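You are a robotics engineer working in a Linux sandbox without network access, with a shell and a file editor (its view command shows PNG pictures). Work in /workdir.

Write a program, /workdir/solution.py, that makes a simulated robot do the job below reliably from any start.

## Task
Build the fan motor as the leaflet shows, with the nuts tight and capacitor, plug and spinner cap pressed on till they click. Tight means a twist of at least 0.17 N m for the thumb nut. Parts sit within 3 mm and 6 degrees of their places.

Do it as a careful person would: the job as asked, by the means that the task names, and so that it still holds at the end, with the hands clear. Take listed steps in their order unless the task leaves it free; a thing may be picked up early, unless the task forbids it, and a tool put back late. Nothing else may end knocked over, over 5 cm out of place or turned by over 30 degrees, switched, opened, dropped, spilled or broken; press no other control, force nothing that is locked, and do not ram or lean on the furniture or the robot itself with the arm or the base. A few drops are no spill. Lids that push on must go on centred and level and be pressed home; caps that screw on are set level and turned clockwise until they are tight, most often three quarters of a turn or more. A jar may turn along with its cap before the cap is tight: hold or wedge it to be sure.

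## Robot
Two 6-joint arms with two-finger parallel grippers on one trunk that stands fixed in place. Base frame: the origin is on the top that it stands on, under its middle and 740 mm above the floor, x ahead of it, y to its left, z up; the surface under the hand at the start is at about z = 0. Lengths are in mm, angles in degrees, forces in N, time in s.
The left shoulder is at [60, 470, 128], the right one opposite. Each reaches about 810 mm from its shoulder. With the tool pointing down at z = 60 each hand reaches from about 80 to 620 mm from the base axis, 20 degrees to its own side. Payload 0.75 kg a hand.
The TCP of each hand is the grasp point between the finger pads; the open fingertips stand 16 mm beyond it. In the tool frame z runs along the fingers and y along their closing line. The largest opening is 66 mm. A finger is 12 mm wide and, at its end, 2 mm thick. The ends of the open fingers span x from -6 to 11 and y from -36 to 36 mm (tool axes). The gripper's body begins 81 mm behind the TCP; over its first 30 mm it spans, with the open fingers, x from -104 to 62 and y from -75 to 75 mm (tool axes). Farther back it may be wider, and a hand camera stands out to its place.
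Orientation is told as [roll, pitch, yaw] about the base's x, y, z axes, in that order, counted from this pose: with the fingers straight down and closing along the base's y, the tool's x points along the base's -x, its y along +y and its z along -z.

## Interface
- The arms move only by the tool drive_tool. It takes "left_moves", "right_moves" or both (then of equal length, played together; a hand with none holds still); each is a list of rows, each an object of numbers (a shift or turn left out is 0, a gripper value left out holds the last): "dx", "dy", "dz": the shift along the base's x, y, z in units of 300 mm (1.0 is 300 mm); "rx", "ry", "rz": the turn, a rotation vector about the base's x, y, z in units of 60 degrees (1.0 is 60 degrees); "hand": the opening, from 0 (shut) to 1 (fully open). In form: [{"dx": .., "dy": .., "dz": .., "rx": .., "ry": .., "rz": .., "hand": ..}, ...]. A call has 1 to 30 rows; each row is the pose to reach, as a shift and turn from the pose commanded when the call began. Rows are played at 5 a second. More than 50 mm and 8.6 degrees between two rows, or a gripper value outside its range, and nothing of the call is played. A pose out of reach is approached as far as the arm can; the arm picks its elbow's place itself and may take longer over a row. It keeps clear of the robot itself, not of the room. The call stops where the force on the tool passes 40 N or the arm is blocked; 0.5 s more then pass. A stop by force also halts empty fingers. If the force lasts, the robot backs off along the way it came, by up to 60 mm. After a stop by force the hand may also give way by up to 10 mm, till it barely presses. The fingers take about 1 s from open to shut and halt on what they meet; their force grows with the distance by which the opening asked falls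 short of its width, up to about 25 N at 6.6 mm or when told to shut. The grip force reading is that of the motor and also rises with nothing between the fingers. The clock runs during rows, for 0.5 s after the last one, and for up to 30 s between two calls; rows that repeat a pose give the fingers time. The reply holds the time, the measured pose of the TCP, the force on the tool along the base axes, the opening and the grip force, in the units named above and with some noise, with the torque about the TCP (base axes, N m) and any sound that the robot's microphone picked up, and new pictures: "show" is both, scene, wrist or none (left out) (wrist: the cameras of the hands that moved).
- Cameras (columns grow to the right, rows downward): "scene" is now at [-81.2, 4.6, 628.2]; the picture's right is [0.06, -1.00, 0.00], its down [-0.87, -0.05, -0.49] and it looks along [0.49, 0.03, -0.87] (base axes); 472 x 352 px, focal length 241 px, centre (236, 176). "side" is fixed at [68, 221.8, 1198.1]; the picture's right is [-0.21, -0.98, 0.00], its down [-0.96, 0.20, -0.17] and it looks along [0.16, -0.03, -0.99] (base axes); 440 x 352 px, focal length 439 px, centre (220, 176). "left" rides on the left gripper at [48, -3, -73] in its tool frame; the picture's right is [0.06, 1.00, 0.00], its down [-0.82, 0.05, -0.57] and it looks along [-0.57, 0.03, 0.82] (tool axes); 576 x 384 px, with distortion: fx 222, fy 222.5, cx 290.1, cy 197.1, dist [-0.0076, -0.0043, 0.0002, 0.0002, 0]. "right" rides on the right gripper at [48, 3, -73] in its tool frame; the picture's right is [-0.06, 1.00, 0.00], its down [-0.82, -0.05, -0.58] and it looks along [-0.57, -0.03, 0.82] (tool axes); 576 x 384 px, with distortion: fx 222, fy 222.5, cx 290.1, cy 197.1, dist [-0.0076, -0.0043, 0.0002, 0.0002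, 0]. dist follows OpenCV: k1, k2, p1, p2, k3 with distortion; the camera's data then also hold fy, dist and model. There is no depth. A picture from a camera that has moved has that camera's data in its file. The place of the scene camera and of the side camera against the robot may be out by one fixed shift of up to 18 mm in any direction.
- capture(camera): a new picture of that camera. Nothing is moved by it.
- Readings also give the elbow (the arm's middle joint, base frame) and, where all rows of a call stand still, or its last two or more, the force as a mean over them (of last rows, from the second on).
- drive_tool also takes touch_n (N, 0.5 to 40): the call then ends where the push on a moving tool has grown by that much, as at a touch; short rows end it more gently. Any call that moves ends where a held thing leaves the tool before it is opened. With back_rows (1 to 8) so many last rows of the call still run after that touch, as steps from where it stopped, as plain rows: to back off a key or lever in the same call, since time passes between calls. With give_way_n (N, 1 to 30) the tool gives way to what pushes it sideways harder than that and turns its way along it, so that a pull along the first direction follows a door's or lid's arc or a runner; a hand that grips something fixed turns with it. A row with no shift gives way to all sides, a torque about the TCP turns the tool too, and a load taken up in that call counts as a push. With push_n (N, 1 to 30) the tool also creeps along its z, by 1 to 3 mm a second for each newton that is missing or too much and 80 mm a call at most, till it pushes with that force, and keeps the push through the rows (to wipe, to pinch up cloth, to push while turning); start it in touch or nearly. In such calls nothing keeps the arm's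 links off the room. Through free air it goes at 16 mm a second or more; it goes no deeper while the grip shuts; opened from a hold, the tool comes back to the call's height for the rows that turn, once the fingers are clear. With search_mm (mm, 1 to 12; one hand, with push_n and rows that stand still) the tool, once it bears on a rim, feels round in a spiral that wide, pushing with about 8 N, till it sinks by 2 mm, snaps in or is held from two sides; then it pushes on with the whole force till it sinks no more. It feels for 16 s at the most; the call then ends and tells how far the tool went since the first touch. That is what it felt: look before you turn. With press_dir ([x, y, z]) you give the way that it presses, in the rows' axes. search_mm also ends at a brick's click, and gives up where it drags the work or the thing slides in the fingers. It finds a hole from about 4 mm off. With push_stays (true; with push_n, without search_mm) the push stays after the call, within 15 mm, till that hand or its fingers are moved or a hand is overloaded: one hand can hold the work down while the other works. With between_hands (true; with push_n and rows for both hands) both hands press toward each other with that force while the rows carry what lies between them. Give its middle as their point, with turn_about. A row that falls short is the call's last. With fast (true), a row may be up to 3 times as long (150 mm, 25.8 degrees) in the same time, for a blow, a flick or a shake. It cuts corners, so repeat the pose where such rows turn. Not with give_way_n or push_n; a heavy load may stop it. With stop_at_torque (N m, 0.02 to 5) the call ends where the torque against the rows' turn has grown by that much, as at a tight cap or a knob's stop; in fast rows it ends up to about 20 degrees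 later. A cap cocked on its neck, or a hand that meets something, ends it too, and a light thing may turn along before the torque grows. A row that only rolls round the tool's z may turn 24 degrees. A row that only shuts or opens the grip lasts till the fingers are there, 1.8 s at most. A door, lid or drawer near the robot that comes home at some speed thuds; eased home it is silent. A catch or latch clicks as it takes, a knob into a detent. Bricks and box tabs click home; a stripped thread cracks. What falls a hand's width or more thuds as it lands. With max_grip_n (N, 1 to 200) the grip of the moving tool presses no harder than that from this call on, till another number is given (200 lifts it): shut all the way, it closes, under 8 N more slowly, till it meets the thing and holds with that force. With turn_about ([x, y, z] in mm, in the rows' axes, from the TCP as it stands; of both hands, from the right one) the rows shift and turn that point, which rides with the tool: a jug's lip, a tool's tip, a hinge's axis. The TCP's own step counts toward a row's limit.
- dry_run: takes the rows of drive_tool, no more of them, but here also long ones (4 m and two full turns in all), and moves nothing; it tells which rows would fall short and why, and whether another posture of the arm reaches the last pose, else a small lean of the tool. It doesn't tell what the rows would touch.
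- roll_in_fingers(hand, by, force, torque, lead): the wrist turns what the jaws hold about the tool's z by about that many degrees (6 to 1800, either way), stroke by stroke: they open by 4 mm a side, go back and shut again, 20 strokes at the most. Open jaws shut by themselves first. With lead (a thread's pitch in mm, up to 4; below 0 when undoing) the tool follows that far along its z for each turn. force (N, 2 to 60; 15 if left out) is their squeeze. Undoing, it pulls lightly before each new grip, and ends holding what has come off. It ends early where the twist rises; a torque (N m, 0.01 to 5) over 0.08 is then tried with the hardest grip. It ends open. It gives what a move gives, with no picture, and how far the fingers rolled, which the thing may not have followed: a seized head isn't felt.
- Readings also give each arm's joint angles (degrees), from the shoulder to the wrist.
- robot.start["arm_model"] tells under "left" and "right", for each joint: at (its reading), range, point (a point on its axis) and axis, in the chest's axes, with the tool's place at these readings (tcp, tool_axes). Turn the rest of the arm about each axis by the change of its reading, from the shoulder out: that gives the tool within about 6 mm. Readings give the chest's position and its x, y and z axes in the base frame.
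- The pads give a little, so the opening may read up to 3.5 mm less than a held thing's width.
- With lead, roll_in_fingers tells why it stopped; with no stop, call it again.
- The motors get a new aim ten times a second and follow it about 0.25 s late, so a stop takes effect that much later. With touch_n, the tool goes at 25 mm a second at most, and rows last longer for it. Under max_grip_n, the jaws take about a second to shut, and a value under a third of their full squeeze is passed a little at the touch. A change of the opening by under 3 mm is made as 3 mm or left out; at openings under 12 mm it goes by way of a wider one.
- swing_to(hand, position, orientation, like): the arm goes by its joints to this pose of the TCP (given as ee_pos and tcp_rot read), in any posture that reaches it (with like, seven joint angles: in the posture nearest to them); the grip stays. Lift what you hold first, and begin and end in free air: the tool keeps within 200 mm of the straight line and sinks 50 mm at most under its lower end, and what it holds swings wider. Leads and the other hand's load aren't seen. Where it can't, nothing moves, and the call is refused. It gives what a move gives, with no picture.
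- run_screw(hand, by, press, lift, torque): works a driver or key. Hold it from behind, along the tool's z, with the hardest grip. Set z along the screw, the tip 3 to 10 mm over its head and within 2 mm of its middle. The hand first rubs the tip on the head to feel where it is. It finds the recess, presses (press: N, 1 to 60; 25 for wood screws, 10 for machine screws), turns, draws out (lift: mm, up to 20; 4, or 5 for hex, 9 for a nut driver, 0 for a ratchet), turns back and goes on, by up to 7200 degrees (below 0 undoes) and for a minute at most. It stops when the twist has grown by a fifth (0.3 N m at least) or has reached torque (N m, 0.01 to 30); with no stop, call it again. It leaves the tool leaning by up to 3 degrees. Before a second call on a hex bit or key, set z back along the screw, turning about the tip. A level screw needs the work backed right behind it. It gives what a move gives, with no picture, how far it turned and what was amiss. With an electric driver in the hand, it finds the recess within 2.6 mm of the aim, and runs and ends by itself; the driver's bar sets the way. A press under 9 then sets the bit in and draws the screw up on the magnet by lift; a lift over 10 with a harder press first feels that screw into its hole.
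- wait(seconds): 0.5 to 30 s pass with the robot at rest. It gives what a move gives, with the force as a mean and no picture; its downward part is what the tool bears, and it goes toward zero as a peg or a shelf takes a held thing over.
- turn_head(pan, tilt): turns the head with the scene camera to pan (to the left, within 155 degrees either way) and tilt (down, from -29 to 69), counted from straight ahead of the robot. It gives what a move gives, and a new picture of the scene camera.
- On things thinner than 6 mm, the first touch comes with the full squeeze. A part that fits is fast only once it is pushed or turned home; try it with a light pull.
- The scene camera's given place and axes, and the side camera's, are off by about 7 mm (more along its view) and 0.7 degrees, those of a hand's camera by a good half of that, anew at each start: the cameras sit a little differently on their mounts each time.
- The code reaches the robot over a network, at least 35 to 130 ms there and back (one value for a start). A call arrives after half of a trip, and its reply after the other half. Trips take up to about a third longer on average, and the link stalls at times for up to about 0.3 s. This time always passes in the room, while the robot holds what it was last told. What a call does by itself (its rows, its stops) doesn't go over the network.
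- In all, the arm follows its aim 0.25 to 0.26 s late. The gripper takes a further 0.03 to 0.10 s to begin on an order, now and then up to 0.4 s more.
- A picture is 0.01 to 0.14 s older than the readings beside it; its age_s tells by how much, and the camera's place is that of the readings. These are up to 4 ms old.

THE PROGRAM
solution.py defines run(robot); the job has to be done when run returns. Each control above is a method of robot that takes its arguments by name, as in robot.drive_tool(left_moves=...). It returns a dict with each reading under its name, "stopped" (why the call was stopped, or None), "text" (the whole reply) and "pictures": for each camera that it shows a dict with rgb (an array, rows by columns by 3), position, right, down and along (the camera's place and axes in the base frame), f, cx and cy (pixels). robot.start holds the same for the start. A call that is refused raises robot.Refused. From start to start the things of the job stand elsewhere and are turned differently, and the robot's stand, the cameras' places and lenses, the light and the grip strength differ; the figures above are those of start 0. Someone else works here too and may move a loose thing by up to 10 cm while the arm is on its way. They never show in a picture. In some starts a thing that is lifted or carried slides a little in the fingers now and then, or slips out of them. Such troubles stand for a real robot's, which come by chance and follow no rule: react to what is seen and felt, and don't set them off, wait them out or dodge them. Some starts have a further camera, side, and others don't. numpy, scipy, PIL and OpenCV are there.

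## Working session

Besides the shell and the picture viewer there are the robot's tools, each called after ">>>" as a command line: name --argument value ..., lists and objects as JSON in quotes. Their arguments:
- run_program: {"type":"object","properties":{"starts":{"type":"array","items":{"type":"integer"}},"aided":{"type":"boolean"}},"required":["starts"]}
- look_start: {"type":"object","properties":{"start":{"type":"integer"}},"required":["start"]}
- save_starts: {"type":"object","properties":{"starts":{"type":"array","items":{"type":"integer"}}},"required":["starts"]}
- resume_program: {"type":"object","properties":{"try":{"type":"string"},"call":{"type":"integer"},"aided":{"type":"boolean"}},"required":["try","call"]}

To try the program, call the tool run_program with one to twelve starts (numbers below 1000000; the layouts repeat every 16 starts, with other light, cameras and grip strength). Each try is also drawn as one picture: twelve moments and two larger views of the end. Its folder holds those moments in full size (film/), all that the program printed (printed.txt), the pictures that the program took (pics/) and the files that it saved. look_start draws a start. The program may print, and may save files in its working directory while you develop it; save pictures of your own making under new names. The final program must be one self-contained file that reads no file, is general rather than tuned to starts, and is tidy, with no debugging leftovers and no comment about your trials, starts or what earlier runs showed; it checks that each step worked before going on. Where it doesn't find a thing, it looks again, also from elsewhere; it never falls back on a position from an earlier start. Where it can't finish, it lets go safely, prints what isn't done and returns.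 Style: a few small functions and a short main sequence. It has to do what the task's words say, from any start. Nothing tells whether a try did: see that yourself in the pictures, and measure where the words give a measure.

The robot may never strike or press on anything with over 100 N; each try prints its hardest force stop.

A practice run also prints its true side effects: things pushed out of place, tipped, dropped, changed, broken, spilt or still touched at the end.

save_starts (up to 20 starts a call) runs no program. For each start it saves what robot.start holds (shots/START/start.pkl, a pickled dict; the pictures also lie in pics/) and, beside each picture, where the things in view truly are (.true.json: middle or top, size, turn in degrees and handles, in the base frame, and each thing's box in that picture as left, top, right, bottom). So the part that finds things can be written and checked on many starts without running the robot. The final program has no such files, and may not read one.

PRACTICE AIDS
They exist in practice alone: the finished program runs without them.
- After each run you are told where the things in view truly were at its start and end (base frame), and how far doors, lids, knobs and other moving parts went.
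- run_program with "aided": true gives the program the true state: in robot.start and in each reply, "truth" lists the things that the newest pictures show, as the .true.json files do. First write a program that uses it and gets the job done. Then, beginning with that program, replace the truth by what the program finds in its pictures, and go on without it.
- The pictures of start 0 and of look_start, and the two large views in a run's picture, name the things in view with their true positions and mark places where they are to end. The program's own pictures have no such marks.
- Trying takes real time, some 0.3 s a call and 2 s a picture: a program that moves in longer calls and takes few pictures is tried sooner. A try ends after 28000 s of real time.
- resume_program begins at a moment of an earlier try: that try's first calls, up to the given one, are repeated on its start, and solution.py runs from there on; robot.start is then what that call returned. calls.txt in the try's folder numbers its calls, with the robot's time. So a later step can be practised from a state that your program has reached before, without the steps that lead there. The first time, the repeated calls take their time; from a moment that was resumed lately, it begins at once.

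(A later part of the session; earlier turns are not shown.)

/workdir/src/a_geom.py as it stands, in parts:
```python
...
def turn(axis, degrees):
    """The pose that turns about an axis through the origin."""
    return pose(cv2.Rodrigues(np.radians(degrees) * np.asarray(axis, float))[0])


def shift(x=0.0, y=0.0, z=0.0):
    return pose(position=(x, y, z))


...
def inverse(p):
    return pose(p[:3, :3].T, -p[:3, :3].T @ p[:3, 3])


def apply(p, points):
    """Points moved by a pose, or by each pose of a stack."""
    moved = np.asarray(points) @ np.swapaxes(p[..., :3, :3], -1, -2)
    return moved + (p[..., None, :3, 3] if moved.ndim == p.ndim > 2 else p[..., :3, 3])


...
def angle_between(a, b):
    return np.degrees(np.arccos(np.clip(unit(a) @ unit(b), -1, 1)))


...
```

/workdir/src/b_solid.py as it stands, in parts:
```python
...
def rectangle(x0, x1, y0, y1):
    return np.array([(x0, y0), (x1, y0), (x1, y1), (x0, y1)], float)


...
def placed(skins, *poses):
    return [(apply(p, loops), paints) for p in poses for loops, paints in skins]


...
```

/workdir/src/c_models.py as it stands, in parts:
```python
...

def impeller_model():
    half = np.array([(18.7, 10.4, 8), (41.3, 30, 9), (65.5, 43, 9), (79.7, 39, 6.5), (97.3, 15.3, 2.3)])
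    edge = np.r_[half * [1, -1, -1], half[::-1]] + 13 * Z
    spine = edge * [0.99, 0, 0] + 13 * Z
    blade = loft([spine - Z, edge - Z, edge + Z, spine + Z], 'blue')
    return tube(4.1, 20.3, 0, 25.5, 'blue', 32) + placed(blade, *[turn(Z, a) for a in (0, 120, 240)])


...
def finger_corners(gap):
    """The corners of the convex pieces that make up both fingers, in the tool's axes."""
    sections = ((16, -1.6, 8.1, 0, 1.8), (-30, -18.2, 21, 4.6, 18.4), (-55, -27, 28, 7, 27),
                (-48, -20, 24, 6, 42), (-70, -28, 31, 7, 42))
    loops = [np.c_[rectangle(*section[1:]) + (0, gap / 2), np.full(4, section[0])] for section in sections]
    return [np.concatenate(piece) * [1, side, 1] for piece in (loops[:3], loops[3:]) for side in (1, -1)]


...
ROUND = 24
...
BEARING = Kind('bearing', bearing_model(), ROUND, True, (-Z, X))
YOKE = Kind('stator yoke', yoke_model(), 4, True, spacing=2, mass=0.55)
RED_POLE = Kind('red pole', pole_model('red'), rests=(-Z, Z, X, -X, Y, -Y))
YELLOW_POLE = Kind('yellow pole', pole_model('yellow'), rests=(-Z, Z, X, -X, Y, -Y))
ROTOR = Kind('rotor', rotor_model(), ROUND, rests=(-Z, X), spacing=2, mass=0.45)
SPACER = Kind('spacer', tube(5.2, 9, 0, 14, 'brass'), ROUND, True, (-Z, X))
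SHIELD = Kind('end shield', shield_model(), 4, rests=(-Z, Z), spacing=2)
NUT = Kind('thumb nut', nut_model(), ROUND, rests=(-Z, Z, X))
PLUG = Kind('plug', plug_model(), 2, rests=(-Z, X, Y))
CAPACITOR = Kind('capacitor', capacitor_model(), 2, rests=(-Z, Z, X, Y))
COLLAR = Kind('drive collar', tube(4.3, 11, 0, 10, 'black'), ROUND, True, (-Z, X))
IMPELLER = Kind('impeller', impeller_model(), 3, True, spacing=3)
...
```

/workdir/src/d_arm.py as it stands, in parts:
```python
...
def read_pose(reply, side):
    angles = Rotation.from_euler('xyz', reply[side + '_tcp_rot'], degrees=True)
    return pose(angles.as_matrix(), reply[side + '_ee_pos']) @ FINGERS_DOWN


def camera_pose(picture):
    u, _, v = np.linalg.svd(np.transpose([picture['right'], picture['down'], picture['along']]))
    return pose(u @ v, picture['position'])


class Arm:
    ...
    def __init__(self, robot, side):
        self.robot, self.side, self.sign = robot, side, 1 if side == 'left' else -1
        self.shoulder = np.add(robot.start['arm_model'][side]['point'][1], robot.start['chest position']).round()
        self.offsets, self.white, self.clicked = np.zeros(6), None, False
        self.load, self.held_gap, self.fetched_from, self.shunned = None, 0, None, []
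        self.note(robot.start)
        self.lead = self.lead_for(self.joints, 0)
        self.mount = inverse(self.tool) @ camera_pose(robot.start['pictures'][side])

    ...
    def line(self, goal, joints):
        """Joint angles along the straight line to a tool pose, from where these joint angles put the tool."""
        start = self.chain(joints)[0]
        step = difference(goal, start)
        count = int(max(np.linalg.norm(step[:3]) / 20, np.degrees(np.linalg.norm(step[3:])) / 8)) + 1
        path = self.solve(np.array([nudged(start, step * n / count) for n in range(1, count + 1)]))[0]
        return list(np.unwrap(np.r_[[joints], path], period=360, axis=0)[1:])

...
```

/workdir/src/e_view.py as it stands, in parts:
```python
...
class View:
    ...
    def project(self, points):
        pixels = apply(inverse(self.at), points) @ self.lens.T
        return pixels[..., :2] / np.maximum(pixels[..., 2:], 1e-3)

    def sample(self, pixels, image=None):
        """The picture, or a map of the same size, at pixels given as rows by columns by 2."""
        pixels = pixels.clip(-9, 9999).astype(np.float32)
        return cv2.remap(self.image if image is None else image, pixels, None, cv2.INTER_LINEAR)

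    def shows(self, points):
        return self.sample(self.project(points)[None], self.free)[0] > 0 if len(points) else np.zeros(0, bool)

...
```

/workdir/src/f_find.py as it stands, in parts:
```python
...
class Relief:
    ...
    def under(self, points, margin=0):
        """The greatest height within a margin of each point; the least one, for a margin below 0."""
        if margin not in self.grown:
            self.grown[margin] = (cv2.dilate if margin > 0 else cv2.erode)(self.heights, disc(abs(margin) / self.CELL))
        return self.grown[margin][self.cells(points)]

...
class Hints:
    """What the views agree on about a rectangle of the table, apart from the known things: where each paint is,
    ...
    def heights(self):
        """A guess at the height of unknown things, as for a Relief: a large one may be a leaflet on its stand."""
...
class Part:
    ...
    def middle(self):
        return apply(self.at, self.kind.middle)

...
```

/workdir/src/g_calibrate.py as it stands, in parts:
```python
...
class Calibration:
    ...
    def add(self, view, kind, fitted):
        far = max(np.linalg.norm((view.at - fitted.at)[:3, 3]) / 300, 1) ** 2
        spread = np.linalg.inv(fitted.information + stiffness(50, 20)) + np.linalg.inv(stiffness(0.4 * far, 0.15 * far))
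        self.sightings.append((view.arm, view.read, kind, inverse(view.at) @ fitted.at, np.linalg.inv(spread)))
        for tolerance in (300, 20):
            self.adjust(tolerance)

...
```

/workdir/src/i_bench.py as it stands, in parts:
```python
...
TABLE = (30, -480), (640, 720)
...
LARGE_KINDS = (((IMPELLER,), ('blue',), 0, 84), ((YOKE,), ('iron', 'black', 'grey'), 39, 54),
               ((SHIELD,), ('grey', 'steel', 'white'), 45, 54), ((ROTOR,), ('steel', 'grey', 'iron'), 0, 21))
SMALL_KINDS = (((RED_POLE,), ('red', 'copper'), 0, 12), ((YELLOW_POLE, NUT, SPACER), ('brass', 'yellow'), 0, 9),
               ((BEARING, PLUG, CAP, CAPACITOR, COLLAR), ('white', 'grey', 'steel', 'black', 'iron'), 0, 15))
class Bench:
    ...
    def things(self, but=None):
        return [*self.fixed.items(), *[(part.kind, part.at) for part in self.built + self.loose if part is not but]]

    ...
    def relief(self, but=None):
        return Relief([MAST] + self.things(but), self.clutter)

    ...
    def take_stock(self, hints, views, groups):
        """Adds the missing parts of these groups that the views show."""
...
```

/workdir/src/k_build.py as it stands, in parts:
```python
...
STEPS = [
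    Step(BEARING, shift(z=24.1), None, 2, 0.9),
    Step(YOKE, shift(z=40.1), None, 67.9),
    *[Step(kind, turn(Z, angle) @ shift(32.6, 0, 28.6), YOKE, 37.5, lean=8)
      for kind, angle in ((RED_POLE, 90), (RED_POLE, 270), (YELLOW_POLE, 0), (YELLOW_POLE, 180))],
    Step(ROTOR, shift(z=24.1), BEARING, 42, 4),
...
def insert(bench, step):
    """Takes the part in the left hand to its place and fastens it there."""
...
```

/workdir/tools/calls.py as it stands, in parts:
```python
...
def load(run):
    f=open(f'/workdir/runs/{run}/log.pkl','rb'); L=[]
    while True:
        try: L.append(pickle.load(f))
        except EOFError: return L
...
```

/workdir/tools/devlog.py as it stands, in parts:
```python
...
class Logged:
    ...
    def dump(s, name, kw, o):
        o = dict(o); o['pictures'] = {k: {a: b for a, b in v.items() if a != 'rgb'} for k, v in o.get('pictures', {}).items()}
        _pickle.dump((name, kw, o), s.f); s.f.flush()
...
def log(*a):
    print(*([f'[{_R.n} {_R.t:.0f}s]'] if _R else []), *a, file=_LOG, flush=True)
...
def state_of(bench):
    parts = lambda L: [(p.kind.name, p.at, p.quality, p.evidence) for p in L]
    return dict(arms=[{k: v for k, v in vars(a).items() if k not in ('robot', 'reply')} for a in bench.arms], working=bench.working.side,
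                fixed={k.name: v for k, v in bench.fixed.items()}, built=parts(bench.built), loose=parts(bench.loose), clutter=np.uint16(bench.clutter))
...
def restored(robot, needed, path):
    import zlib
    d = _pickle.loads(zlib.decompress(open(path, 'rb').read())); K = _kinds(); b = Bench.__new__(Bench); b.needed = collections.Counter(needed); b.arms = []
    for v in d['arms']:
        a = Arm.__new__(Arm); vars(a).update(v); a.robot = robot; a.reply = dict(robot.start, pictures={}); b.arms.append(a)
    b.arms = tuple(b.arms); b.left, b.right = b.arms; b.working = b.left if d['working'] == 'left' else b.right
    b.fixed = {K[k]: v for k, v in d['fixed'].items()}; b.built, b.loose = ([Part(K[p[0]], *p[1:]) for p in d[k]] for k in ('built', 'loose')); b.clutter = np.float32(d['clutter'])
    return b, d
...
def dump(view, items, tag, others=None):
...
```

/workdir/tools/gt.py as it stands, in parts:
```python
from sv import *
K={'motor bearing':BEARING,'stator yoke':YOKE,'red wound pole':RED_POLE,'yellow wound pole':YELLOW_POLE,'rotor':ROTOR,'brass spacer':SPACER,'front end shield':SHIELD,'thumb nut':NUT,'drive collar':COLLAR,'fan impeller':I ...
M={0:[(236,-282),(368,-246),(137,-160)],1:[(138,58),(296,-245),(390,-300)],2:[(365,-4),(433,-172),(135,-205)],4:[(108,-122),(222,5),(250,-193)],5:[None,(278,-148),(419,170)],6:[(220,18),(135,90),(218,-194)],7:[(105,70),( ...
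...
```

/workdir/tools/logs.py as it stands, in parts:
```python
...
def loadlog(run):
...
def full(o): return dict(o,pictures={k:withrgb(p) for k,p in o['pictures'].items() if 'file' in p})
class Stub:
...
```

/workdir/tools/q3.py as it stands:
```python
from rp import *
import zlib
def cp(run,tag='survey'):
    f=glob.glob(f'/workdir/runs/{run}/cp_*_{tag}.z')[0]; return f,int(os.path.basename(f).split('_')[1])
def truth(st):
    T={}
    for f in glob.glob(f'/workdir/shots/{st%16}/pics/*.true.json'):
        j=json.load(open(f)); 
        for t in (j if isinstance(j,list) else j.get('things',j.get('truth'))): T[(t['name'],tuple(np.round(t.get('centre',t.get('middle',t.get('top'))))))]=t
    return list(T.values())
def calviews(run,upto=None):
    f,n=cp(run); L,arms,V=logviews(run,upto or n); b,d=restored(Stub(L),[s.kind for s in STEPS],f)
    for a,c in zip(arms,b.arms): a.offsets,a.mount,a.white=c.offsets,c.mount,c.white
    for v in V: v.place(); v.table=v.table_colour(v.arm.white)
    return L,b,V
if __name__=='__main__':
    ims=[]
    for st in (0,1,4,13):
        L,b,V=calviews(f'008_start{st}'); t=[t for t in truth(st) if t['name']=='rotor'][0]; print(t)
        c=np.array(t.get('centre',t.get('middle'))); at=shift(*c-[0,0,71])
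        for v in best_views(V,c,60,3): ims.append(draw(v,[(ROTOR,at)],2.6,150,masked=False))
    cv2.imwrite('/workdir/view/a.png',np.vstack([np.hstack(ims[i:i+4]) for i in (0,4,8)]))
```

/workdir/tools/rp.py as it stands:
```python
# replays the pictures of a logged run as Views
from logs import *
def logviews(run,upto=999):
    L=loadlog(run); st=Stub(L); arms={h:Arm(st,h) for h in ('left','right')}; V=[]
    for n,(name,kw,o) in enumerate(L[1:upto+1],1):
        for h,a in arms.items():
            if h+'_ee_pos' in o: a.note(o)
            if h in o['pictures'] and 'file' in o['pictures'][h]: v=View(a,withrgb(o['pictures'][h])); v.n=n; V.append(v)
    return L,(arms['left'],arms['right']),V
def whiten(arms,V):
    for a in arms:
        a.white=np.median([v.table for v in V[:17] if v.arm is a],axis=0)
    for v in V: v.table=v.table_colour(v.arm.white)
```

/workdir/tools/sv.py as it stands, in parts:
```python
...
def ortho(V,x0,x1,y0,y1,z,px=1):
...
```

```bash
cd /workdir; cat > tools/ph.py <<'E'
# planner harness: ideal execution on survey checkpoints
from q3 import *
import dev
RUNS={0:'012_start0',1:'012_start1',2:'012_start2',4:'008_start4',5:'007_start5',6:'012_start6',7:'007_start7',8:'012_start8',9:'012_start9',10:'012_start10',11:'007_start11',12:'012_start12',13:'008_start13',14:'007_start14',15:'007_start15'}
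def bench_of(st):
    run=RUNS[st]; f,n=cp(run); L=loadlog(run); b,d=restored(Stub(L),[s.kind for s in STEPS],f); b.bumps=0
    for a in b.arms:
        a.shunned=[]; a.load=None; a.fetched_from=None
    return b
def relief_picture(b,marks=(),box=((0,660),(-480,480))):
    r=b.relief(); (x0,x1),(y0,y1)=box; g=np.mgrid[x1:x0:-1,y1:y0:-1,0:1].transpose(1,2,3,0)[:,:,0]*1.0
    h=r.under(g); im=cv2.applyColorMap(np.uint8(np.sqrt(h/330).clip(0,1)*255),cv2.COLORMAP_TURBO)
    for p in b.loose: cv2.putText(im,p.kind.name.split()[-1][:4],(int(y1-p.middle[1])+10,int(x1-p.middle[0])),0,.45,(255,255,255),1)
    return im
if __name__=='__main__':
    ims=[]
    for st in map(int,sys.argv[1:]):
        b=bench_of(st); L,b2,V=calviews(RUNS[st])
        from sv import ortho
        ims.append(np.hstack([ortho(V,0,660,-480,480,5),relief_picture(b)]))
    cv2.imwrite('/workdir/view/a.png',cv2.resize(np.vstack(ims),None,fx=.8,fy=.8,interpolation=cv2.INTER_AREA))
E
python3 tools/ph.py 2 10 9
```

```text
(no output)
```

View /workdir/view/a.png

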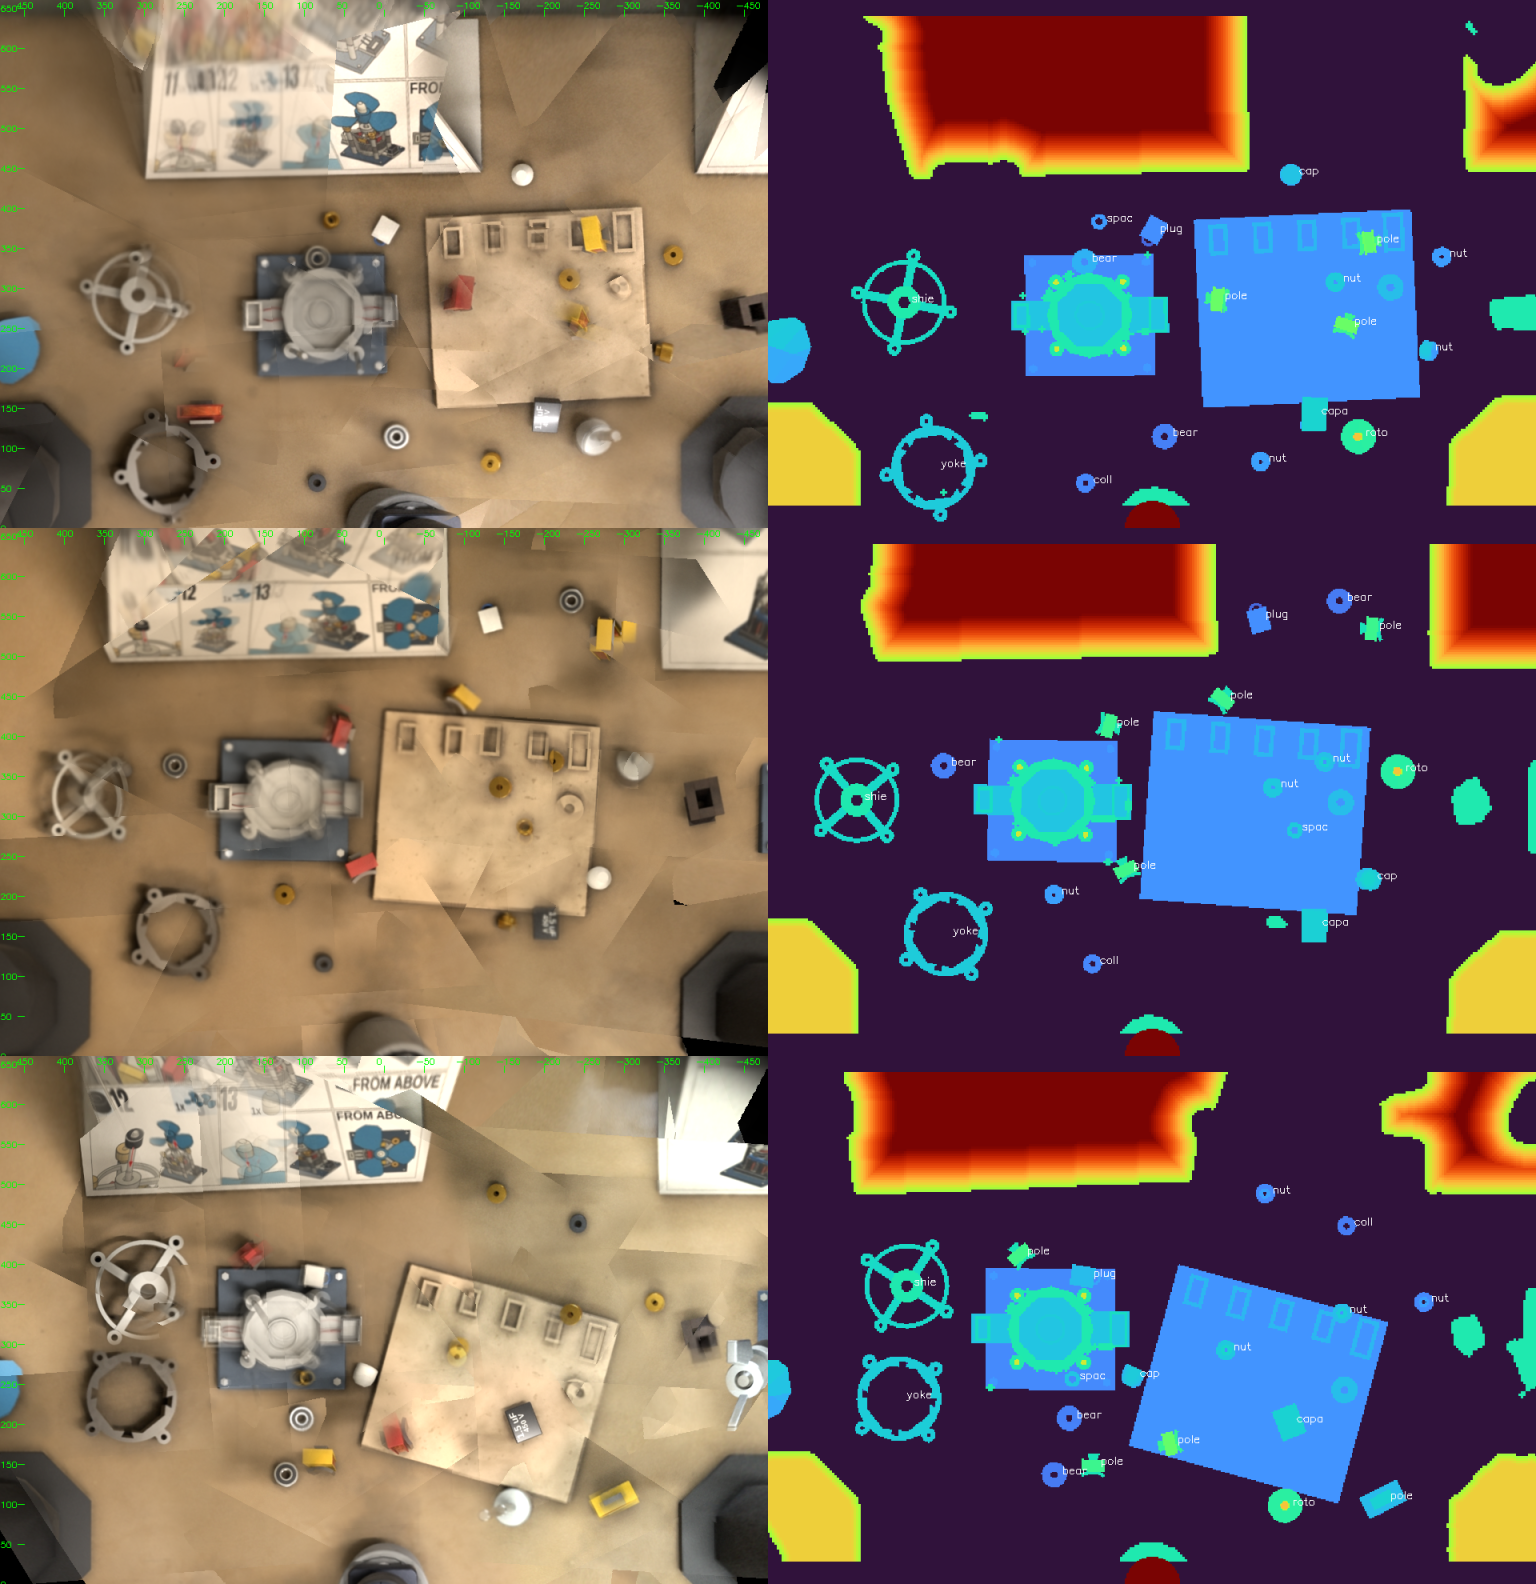

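```bash
cd /workdir; ls runs/012_start2/ | grep -v '^d_' ; ls runs/012_start2/film; python3 -c "
import cv2,numpy as np,glob
fs=sorted(glob.glob('runs/012_start2/film/*')); print(cv2.imread(fs[0]).shape)
a=cv2.imread('start0/pics/000_side.png'); b=cv2.imread('start0/pics/000_scene.png')
cv2.imwrite('view/a.png',np.hstack([cv2.resize(a,None,fx=2,fy=2,interpolation=cv2.INTER_CUBIC),cv2.resize(b,None,fx=2,fy=2,interpolation=cv2.INTER_CUBIC)]))"
```

```text
calls.txt
cp_137_s15.z
cp_155_s0.z
cp_78_survey.z
dev.txt
film
film.png
log.pkl
pics
printed.txt
solution.py
00_0s.png
01_28s.png
02_49s.png
03_74s.png
04_103s.png
05_149s.png
06_178s.png
07_231s.png
08_296s.png
09_394s.png
10_470s.png
11_559s.png
(400, 640, 3)
```

View /workdir/view/a.png

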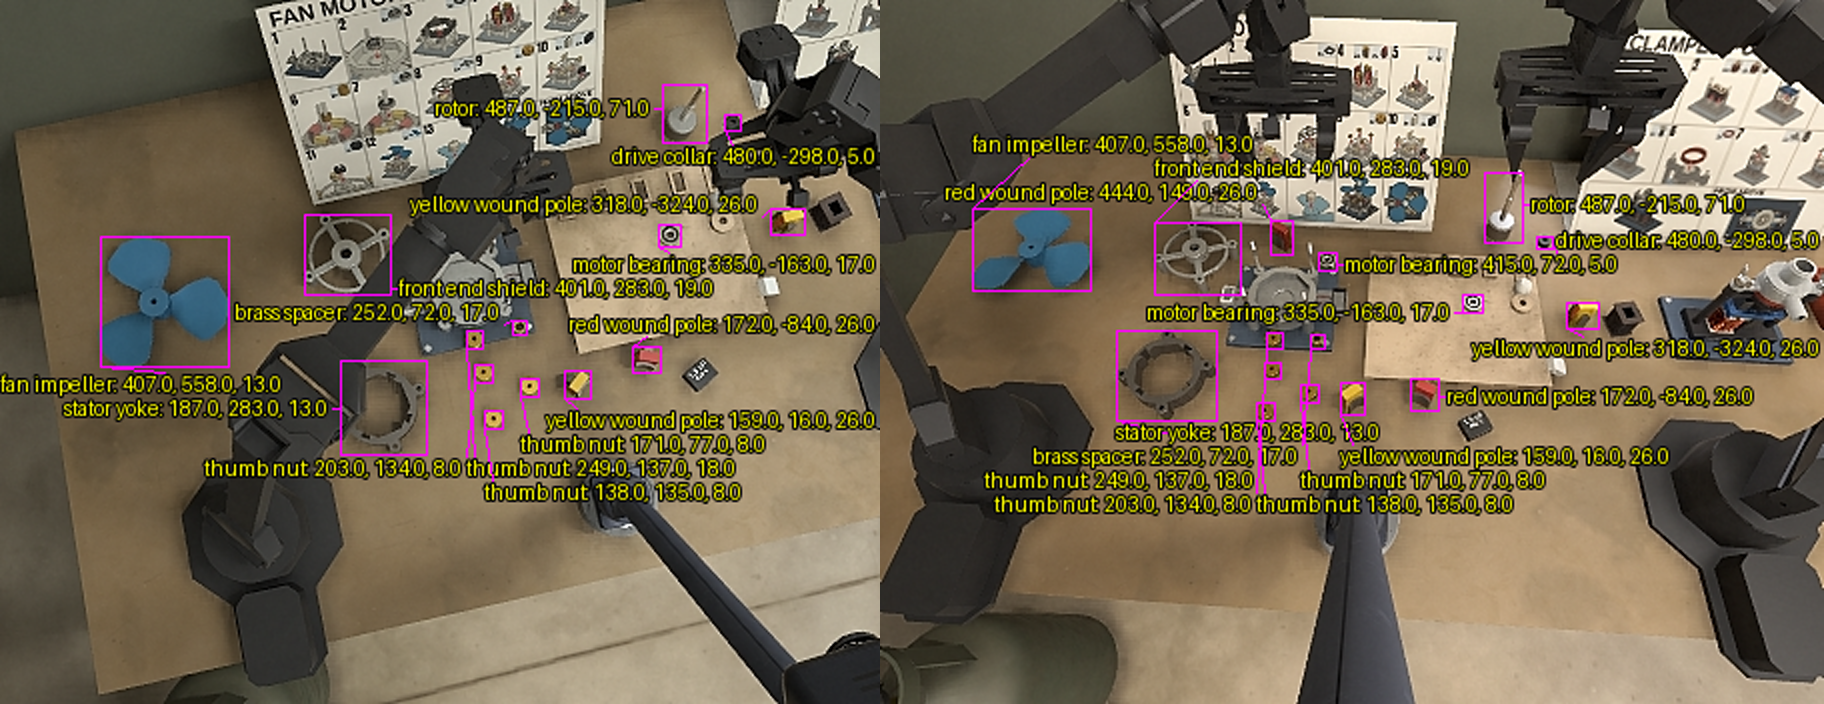

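```bash
cd /workdir; cat > tools/hb.py <<'E'
from dev import *
def edges(skins):
    out=[]
    for loops,_ in skins:
        for l in loops: out+= [(l[i],l[(i+1)%len(l)]) for i in range(len(l))]
        for a,b in zip(loops,loops[1:]): out+=list(zip(a,b))
    return out
def bx(x0,x1,y0,y1,z0,z1): return [(np.array([np.c_[rectangle(x0,x1,y0,y1),np.full(4,z)] for z in (z0,z1)]),None)]
M=[(bx(-38,38,-75,75,-105,-81),(0,255,0)),(placed(bx(-21,21,-21,21,-23,0),shift(-82.5,0,-104.6)@turn(Y,25)),(0,255,255)),(bx(34,62,-14,14,-100,-73),(255,0,255)),([(c.reshape(-1,4,3),None) for c in finger_corners(66)],(255,255,0))]
ims=[]
for st,cam,h in ((0,'scene','left'),(0,'scene','right'),(0,'side','right'),(5,'scene','left'),(12,'scene','left'),(8,'scene','right')):
    s=pickle.load(open(f'/workdir/shots/{st}/start.pkl','rb')); p=s['pictures'][cam]; C=camera_pose(p); T=read_pose(s,h); sc=4
    im=cv2.resize(np.uint8(255*(p['rgb'][...,::-1]/255.)**.5),None,fx=sc,fy=sc,interpolation=cv2.INTER_CUBIC)
    def pr(q): q=apply(inverse(C)@T,q); return ((q[:2]/q[2]*p['f']+[p['cx'],p['cy']])*sc).astype(int)
    for sk,col in M:
        for a,b in edges(sk): cv2.line(im,pr(a),pr(b),col,1,cv2.LINE_AA)
    ims.append(cv2.getRectSubPix(im,(560,520),tuple(pr(np.array([-20,0,-80.])).astype(float))))
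cv2.imwrite('/workdir/view/a.png',np.vstack([np.hstack(ims[:3]),np.hstack(ims[3:])]))
E
python3 tools/hb.py
```

```text
(no output)
```

View /workdir/view/a.png

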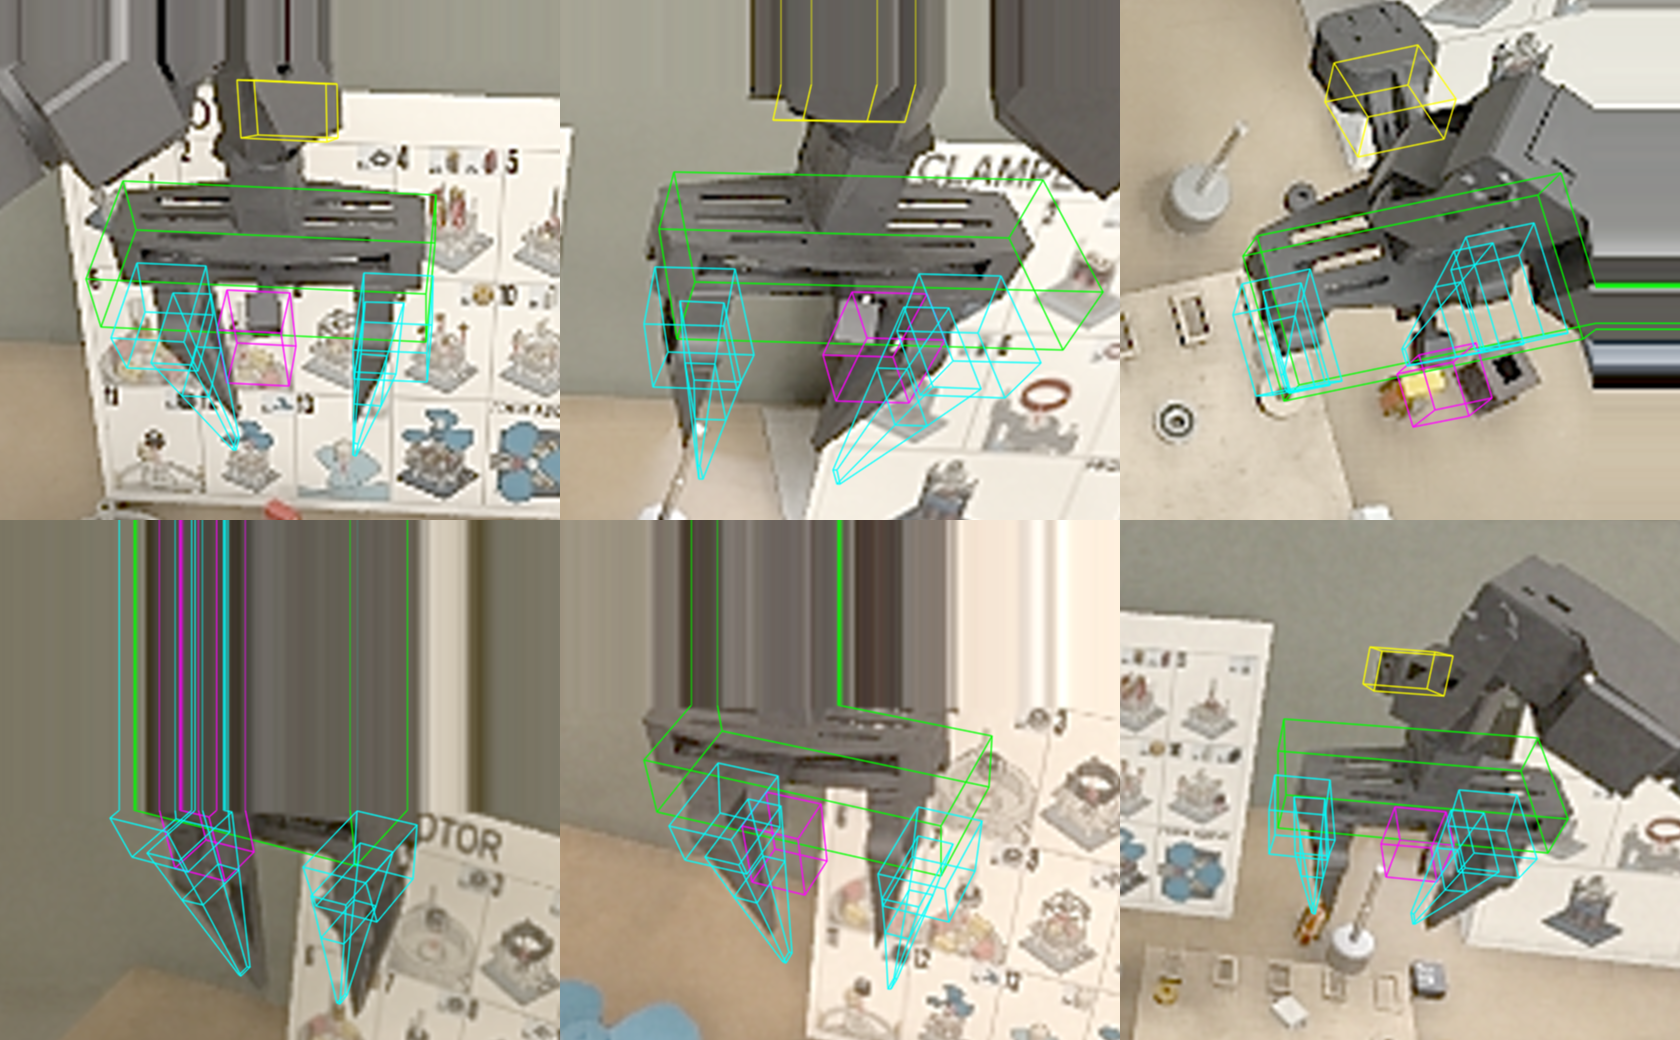

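```bash
cd /workdir; cat > /tmp/lf.py <<'E'
import sys; sys.path.insert(0,'/workdir/tools')
from dev import *
from scipy.optimize import least_squares
s=pickle.load(open('/workdir/shots/0/start.pkl','rb')); p=s['pictures']['scene']; C=camera_pose(p)
cv2.imwrite('/workdir/view/a.png',cv2.resize(p['rgb'][:130,130:310,::-1],None,fx=6,fy=6,interpolation=cv2.INTER_CUBIC))
px=np.array([(1172-880,8),(1457-880,22),(1432-880,232),(1187-880,226)])/2
def res(v):
    x,y,yaw,lean,w,h=v; A=shift(x,y,3)@turn(Z,yaw)@turn(Y,lean)
    q=apply(inverse(C)@A,np.array([(0,w/2,h),(0,-w/2,h),(0,-w/2,0),(0,w/2,0)])); return ((q[:,:2]/q[:,2:]*p['f']+[p['cx'],p['cy']])-px).ravel()
r=least_squares(res,[490,130,0,15,420,300]); print(r.x,r.fun)
E
python3 /tmp/lf.py
```

```text
[514.17 113.09  -0.53  39.65 431.5  315.88] [-0.29  0.97 -0.76 -1.01  0.84  1.61  0.37 -1.56]
```

View /workdir/view/a.png

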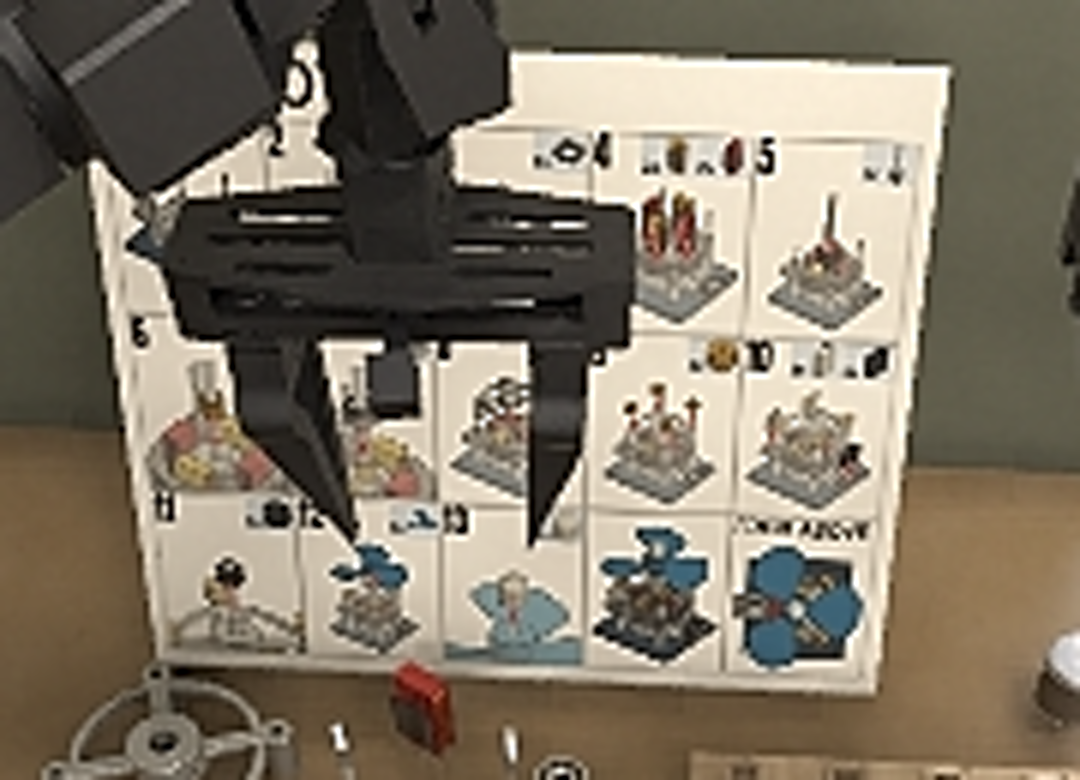

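```bash
cd /workdir; cat > /tmp/lf.py <<'E'
import sys; sys.path.insert(0,'/workdir/tools')
from q3 import *
from scipy.optimize import minimize
for run,x0,y0 in (('012_start2',440,90),('012_start10',495,132),('012_start9',490,162),('012_start8',545,180)):
    L,b,V=calviews(run)
    g=np.mgrid[0:1,-190:190:3,15:150:3].reshape(3,-1).T*1.0
    def cost(v):
        P=apply(shift(v[0],y0,0)@turn(Z,v[2])@turn(Y,v[1]),g); S=[];W=[]
        for w in V:
            ok=w.shows(P)
            if ok.mean()<.3: continue
            c=np.log(w.sample(w.project(P)[None])[0].astype(float)+10); c-=c[ok].mean(0); S.append(c); W.append(ok)
        S=np.array(S); W=np.array(W)[...,None]; m=(S*W).sum(0)/(W.sum(0)+1e-9); return (((S-m)**2)*W).sum()/((S**2*W).sum())
    best=min((cost([x,l,0]),x,l) for x in range(x0-20,x0+41,6) for l in range(10,55,5))
    r=minimize(cost,[best[1],best[2],0.5],method='Nelder-Mead',options=dict(initial_simplex=np.array([best[1],best[2],0])+np.r_[np.zeros((1,3)),np.eye(3)*3],maxfev=120)); print(run,best,r.x,r.fun)
E
python3 /tmp/lf.py
```

```text
012_start2 (np.float64(0.07653204692528832), 438, 30) [438.45  29.82   1.39] 0.040947407008571475
012_start10 (np.float64(0.1103975207522483), 493, 30) [493.59  30.07   0.99] 0.06627384106905007
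012_start9 (np.float64(0.22640691487195597), 494, 30) [490.62  29.59   2.53] 0.15179465665114628
012_start8 (np.float64(0.05764106649858478), 543, 30) [544.51  29.78  -0.14] 0.0505858435944835
```

```bash
cd /workdir; cat > tools/inv.py <<'E'
# inventory evaluation on logged surveys: inv.py RUN...
from q3 import *
import dev
NAMES={'motor bearing':'bearing','stator yoke':'stator yoke','red wound pole':'red pole','yellow wound pole':'yellow pole','rotor':'rotor','brass spacer':'spacer','front end shield':'end shield','thumb nut':'thumb nut','drive collar':'drive collar','fan impeller':'impeller'}
def known(st):
    T=[(NAMES.get(t['name'],t['name']),np.array(t.get('centre',t.get('top')),float),t.get('tilt',0)) for t in truth(st)]
    return T
def judge(b,st):
    T=known(st); out=[]; used=set()
    for n,c,tilt in T:
        m=[p for p in b.loose if np.linalg.norm((p.middle-c)[:2])<(14 if p.kind.radius<40 else 30)]
        if not m: out.append(f'MISS {n} {c} t{tilt}'); continue
        p=m[0]; used.add(id(p)); t=angle_between(p.at[:3,2],Z); t=min(t,180-t) if len(p.kind.alike)>(ROUND if p.kind.round else 4) or p.kind is IMPELLER else t
        tt=min(tilt or 0,180-(tilt or 0)) if p.kind in (BEARING,SPACER,COLLAR,YOKE) else tilt or 0
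        if p.kind.name not in n: out.append(f'KIND {n} as {p.kind.name} {c} q{p.quality:.2f}')
        elif abs(t-tt)>12 or abs(p.middle[2]-c[2])>4: out.append(f'POSE {n} {c} t{tilt} got {p.middle.round()} t{t:.0f} q{p.quality:.2f}')
    rest=[f'{p.kind.name[:9]} {p.middle.round()} t{angle_between(p.at[:3,2],Z):.0f} q{p.quality:.2f}' for p in b.loose if id(p) not in used]
    return f'n={len(b.loose)} minq={min(p.quality for p in b.loose):.2f} '+'; '.join(out)+' || '+'; '.join(rest)
if __name__=='__main__':
    for run in sys.argv[1:]:
        st=int(run.split('start')[1]); L,b,V=calviews(run); t=time.process_time(); dev._LOG=open(f'/tmp/inv_{run}.txt','w')
        b.loose=[]; b.bumps=0
        for a in b.arms: a.load=None; a.shunned=[]
        h=Hints(V[:17],b.things(),*TABLE); b.take_stock(h,V[:17],LARGE_KINDS)
        h=Hints(V,b.things(),*TABLE); b.take_stock(h,V,LARGE_KINDS+SMALL_KINDS); b.clutter=h.heights()
        pickle.dump(state_of(b),open(f'/tmp/inv_{run}.pkl','wb'))
        print(run,f'{time.process_time()-t:.0f}s',judge(b,st).replace('.  ',' ').replace('. ',' ').replace('.]',']').replace('  ',' '),flush=True)
E
(python3 tools/inv.py 012_start0 012_start1 012_start2 012_start6 012_start8 012_start9 012_start10 012_start12 > /tmp/i1.txt 2>&1 &  python3 tools/inv.py 008_start4 007_start5 007_start7 007_start11 008_start13 007_start14 007_start15 011_start9 > /tmp/i2.txt 2>&1; wait); cat /tmp/i1.txt /tmp/i2.txt
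```

```text
012_start0 32s n=18 minq=0.43 MISS red pole [172 -84 26] t0; KIND yellow pole as red pole [159 16 26] q0.43; POSE thumb nut [171 77 8] t0 got [173 77 8] t180 q0.63; POSE thumb nut [138 135 8] t0 got [140 133 8] t180 q0.74; POSE thumb nut [203 134 8] t0 got [205 133 8] t180 q0.77 || capacitor [ 138 -158  6] t91 q0.99; plug [ 232 -284  9] t126 q1.17; spinner c [ 364 -247 25] t12 q0.82
012_start1 28s n=19 minq=0.63 POSE impeller [341 508 13] t0 got [340 512 17] t1 q1.01; POSE thumb nut [ 186 -175  8] t0 got [ 196 -171  8] t180 q0.77 || capacitor [ 393 -300  7] t90 q0.92; plug [142 63 5] t90 q1.02; spinner c [ 297 -242 22] t0 q0.88
012_start2 24s n=18 minq=0.43 MISS red pole [138 231 14] t90; KIND yellow pole as red pole [ 358 -270 38] q0.43 || plug [370 0 5] t90 q1.09; spinner c [ 443 -173 12] t0 q1.24; capacitor [ 142 -202 11] t89 q0.77
012_start6 21s n=18 minq=0.56 MISS red pole [ 501 -124 26] t0; POSE impeller [357 550 13] t0 got [354 551 17] t1 q0.99; POSE thumb nut [ 281 -282 20] t0 got [ 281 -282 23] t176 q0.75 || plug [226 21 6] t90 q1.07; capacitor [ 226 -191 18] t90 q0.85; spinner c [140 95 12] t0 q1.08
012_start8 21s n=19 minq=0.72 || capacitor [ 486 -240  8] t90 q0.93; plug [414 -99 17] t90 q0.96; spinner c [ 274 -214 23] t0 q1.06
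012_start9 24s n=19 minq=0.67 POSE thumb nut [ 491 -138  8] t0 got [ 489 -141  7] t179 q0.67; POSE thumb nut [ 357 -336  8] t0 got [ 353 -339  7] t180 q0.73 || capacitor [ 203 -171 20] t90 q1.00; plug [385 83 15] t90 q1.05; spinner c [260 25 13] t90 q1.16
012_start10 29s n=19 minq=0.56 MISS yellow pole [ 459 -270 26] t0; POSE thumb nut [ 374 -210 20] t0 got [ 369 -215 20] t180 q0.71; POSE thumb nut [ 341 -145 20] t0 got [ 337 -149 19] t180 q0.66 || yellow po [ 535 -274 24] t1 q0.69; capacitor [ 163 -202 14] t96 q0.75; plug [ 549 -132  5] t90 q0.96; spinner c [ 221 -272 17] t30 q1.04
012_start12 31s n=19 minq=0.59 POSE yellow pole [ 200 -123 38] t0 got [ 199 -127 37] t179 q0.66 || plug [210 105 5] t90 q0.96; capacitor [ 12 -18 20] t137 q0.59; spinner c [ 279 -208 23] t0 q0.85
008_start4 35s n=17 minq=0.52 MISS red pole [ 476 -192 26] t0; KIND yellow pole as red pole [ 302 -155 38] q0.52; POSE impeller [349 593 13] t0 got [334 614 17] t1 q1.05; MISS thumb nut [ 179 -201 11] t90; POSE thumb nut [450 -20 8] t0 got [447 -18 10] t180 q0.71 || capacitor [ 254 -191 19] t91 q0.98; plug [ 111 -118  6] t90 q0.99; spinner c [ 497 -361 19] t51 q0.56
007_start5 33s n=17 minq=0.59 MISS bearing [389 261 15] t0; POSE thumb nut [138 -64 8] t0 got [139 -67 8] t180 q0.75 || plug [112 131 5] t90 q0.86; spinner c [ 272 -149 23] t0 q0.92
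007_start7 27s n=17 minq=0.67 MISS red pole [ 176 -234 26] t0; MISS drive collar [228 172 11] t90 || plug [102 73 6] t90 q1.04; spinner c [ 475 -296 12] t0 q1.16; capacitor [309 -13 19] t90 q0.78
007_start11 24s n=19 minq=0.59 POSE thumb nut [245 216 8] t0 got [249 217 8] t180 q0.64; POSE thumb nut [ 195 -125  8] t0 got [ 202 -125  9] t180 q0.62; POSE thumb nut [ 424 -140 20] t0 got [ 431 -138 22] t174 q0.70 || capacitor [373 46 20] t90 q0.82; plug [ 446 -322  6] t90 q0.90; spinner c [251 154 11] t180 q0.96
008_start13 23s n=19 minq=0.65 || capacitor [ 175 -253  7] t89 q0.94; plug [452 41 5] t90 q1.03; spinner c [282 37 16] t28 q0.91
007_start14 21s n=19 minq=0.67 || spacer [187 57 7] t0 q0.77; plug [ 354 -283 17] t90 q1.06; spinner c [ 319 -351 11] t0 q1.10
numpy/_core/fromnumeric.py:3860: RuntimeWarning: Mean of empty slice.
  return _methods._mean(a, axis=axis, dtype=dtype,
numpy/_core/_methods.py:136: RuntimeWarning: invalid value encountered in divide
  ret = um.true_divide(
007_start15 33s n=19 minq=0.59 POSE red pole [ 311 -236 26] t0 got [ 312 -235 26] t180 q0.59; POSE thumb nut [205 158 8] t0 got [200 160 8] t180 q0.75; POSE thumb nut [406 231 8] t0 got [400 234 8] t180 q0.73 || capacitor [223 53 19] t89 q0.98; plug [215 2 17] t90 q1.03; spinner c [355 164 22] t0 q0.99
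011_start9 28s n=19 minq=0.59 POSE thumb nut [ 491 -138  8] t0 got [ 489 -140  7] t180 q0.70; POSE thumb nut [291 -89 20] t0 got [294 -93 21] t180 q0.76 || spinner c [259 25 13] t90 q1.22; plug [385 84 15] t90 q1.07; capacitor [ 281 -477 15] t180 q0.59
```

```bash
cd /workdir; for r in 012_start0 012_start2 012_start6 008_start4 007_start7; do echo == $r; grep -n 'spot' /tmp/inv_$r.txt | grep -v 'impeller\|yoke\|shield\|rotor' | sed 's/  */ /g; s/\[ /[/g' | head -9; done
```

```text
== 012_start0
20: spot [450. 147.] red pole q 0.66 ev 130 [445.45 146.48 24.76] tilt 0
21: spot [435. 135.] red pole q 0.62 ev 122 [445.31 147.07 25.16] tilt 0
22: spot [465. 159.] red pole q 0.65 ev 128 [445.45 146.5 24.76] tilt 0
23: spot [177. -84.] red pole q -0.07 ev -26 [177.73 -92.08 25.54] tilt 180
24: spot [447. 165.] red pole q 0.65 ev 127 [445.48 146.51 24.76] tilt 0
25: spot [468. 141.] red pole q 0.65 ev 129 [445.48 146.53 24.76] tilt 0
26: spot [153. 21.] red pole q 0.43 ev 55 [160.27 14.75 24.95] tilt 0
27: spot [174. -102.] red pole q -0.07 ev -28 [177.47 -91.21 25.43] tilt 180
28: spot [138. 135.] thumb nut q 0.74 ev 84 [139.79 133.37 7.66] tilt 180
== 012_start2
17: spot [288. -81.] red pole q 0.76 ev 168 [286.06 -80.56 36.92] tilt 0
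18: spot [138. 216.] red pole q 0.20 ev 12 [136.95 229.33 30.03] tilt 28
19: spot [201. 261.] red pole q -0.26 ev -24 [211.53 254.04 25.2 ] tilt 0
20: spot [138. 234.] red pole q 0.16 ev 4 [134.98 223.78 27.03] tilt 38
21: spot [216. 249.] red pole q -0.36 ev -15 [194.2 276.58 25.58] tilt 0
22: spot [138. 252.] red pole q 0.14 ev 6 [135.95 237.99 29.84] tilt 45
23: spot [255. -249.] red pole q 0.47 ev 60 [254.89 -243. 37.1 ] tilt 0
24: spot [351. -273.] red pole q 0.43 ev 70 [358.42 -270.49 37.11] tilt 179
25: spot [306. -228.] thumb nut q 1.01 ev 123 [308.02 -228.46 18.59] tilt 0
== 012_start6
18: spot [360. -204.] red pole q 0.82 ev 213 [356.79 -203.1 36.28] tilt 1
19: spot [639. 321.] red pole q -0.14 ev -29 [653.07 322.69 13.89] tilt 90
20: spot [492. -132.] red pole q 0.40 ev 36 [500.86 -124.04 25.05] tilt 0
21: spot [510. -123.] red pole q -0.07 ev -65 [501.19 -124. 25.4 ] tilt 0
22: spot [546. -156.] red pole q 0.26 ev 12 [562. -179.2 13.76] tilt 90
23: spot [360. -180.] red pole q 0.77 ev 172 [357.64 -203.1 37.61] tilt 1
24: spot [282. -282.] thumb nut q 0.75 ev 85 [280.64 -282.31 23.41] tilt 176
25: spot [378. -96.] thumb nut q 0.97 ev 115 [378.18 -96.58 19.64] tilt 0
26: spot [426. 99.] thumb nut q 0.79 ev 75 [424.83 99.3 7.06] tilt 0
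== 008_start4
9: spot [174. 138.] red pole q 0.80 ev 191 [173.08 139.93 25.01] tilt 0
10: spot [477. -180.] red pole q 0.42 ev 71 [458.22 -174.49 14.98] tilt 90
11: spot [441. -183.] red pole q 0.41 ev 71 [458.71 -174.79 15.17] tilt 90
12: spot [438. -165.] red pole q 0.46 ev 73 [458.23 -174.94 16.91] tilt 90
13: spot [480. -162.] red pole q 0.08 ev -5 [472.36 -191.42 28.13] tilt 175
14: spot [474. -198.] red pole q 0.14 ev -3 [474.48 -190.08 25.51] tilt 180
15: spot [456. -195.] red pole q 0.42 ev 73 [458.38 -174.32 14.63] tilt 90
16: spot [303. -159.] red pole q 0.52 ev 76 [300.3 -154.3 37. ] tilt 0
17: spot [177. -201.] spacer q 0.55 ev 36 [176.53 -203.27 7.19] tilt 0
== 007_start7
19: spot [264. 33.] red pole q 0.71 ev 131 [262.48 32.57 24.9 ] tilt 0
20: spot [165. -324.] red pole q -0.14 ev -31 [137.12 -336.55 14.18] tilt 90
21: spot [171. -342.] red pole q -0.17 ev -33 [142.34 -348.96 13.85] tilt 90
22: spot [180. -231.] red pole q 0.40 ev 36 [176.04 -234.8 25.56] tilt 0
23: spot [162. -306.] red pole q -0.18 ev -10 [140.58 -336.26 13.8 ] tilt 90
24: spot [312. -213.] red pole q 0.41 ev 59 [315.69 -217.82 36.41] tilt 180
25: spot [183. -327.] red pole q -0.13 ev -28 [162.12 -333.85 13.96] tilt 90
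26: spot [168. -360.] red pole q -0.19 ev -15 [193.12 -354.99 13.87] tilt 90
27: spot [357. -135.] thumb nut q 0.97 ev 115 [357.44 -134.32 18.5 ] tilt 0
```

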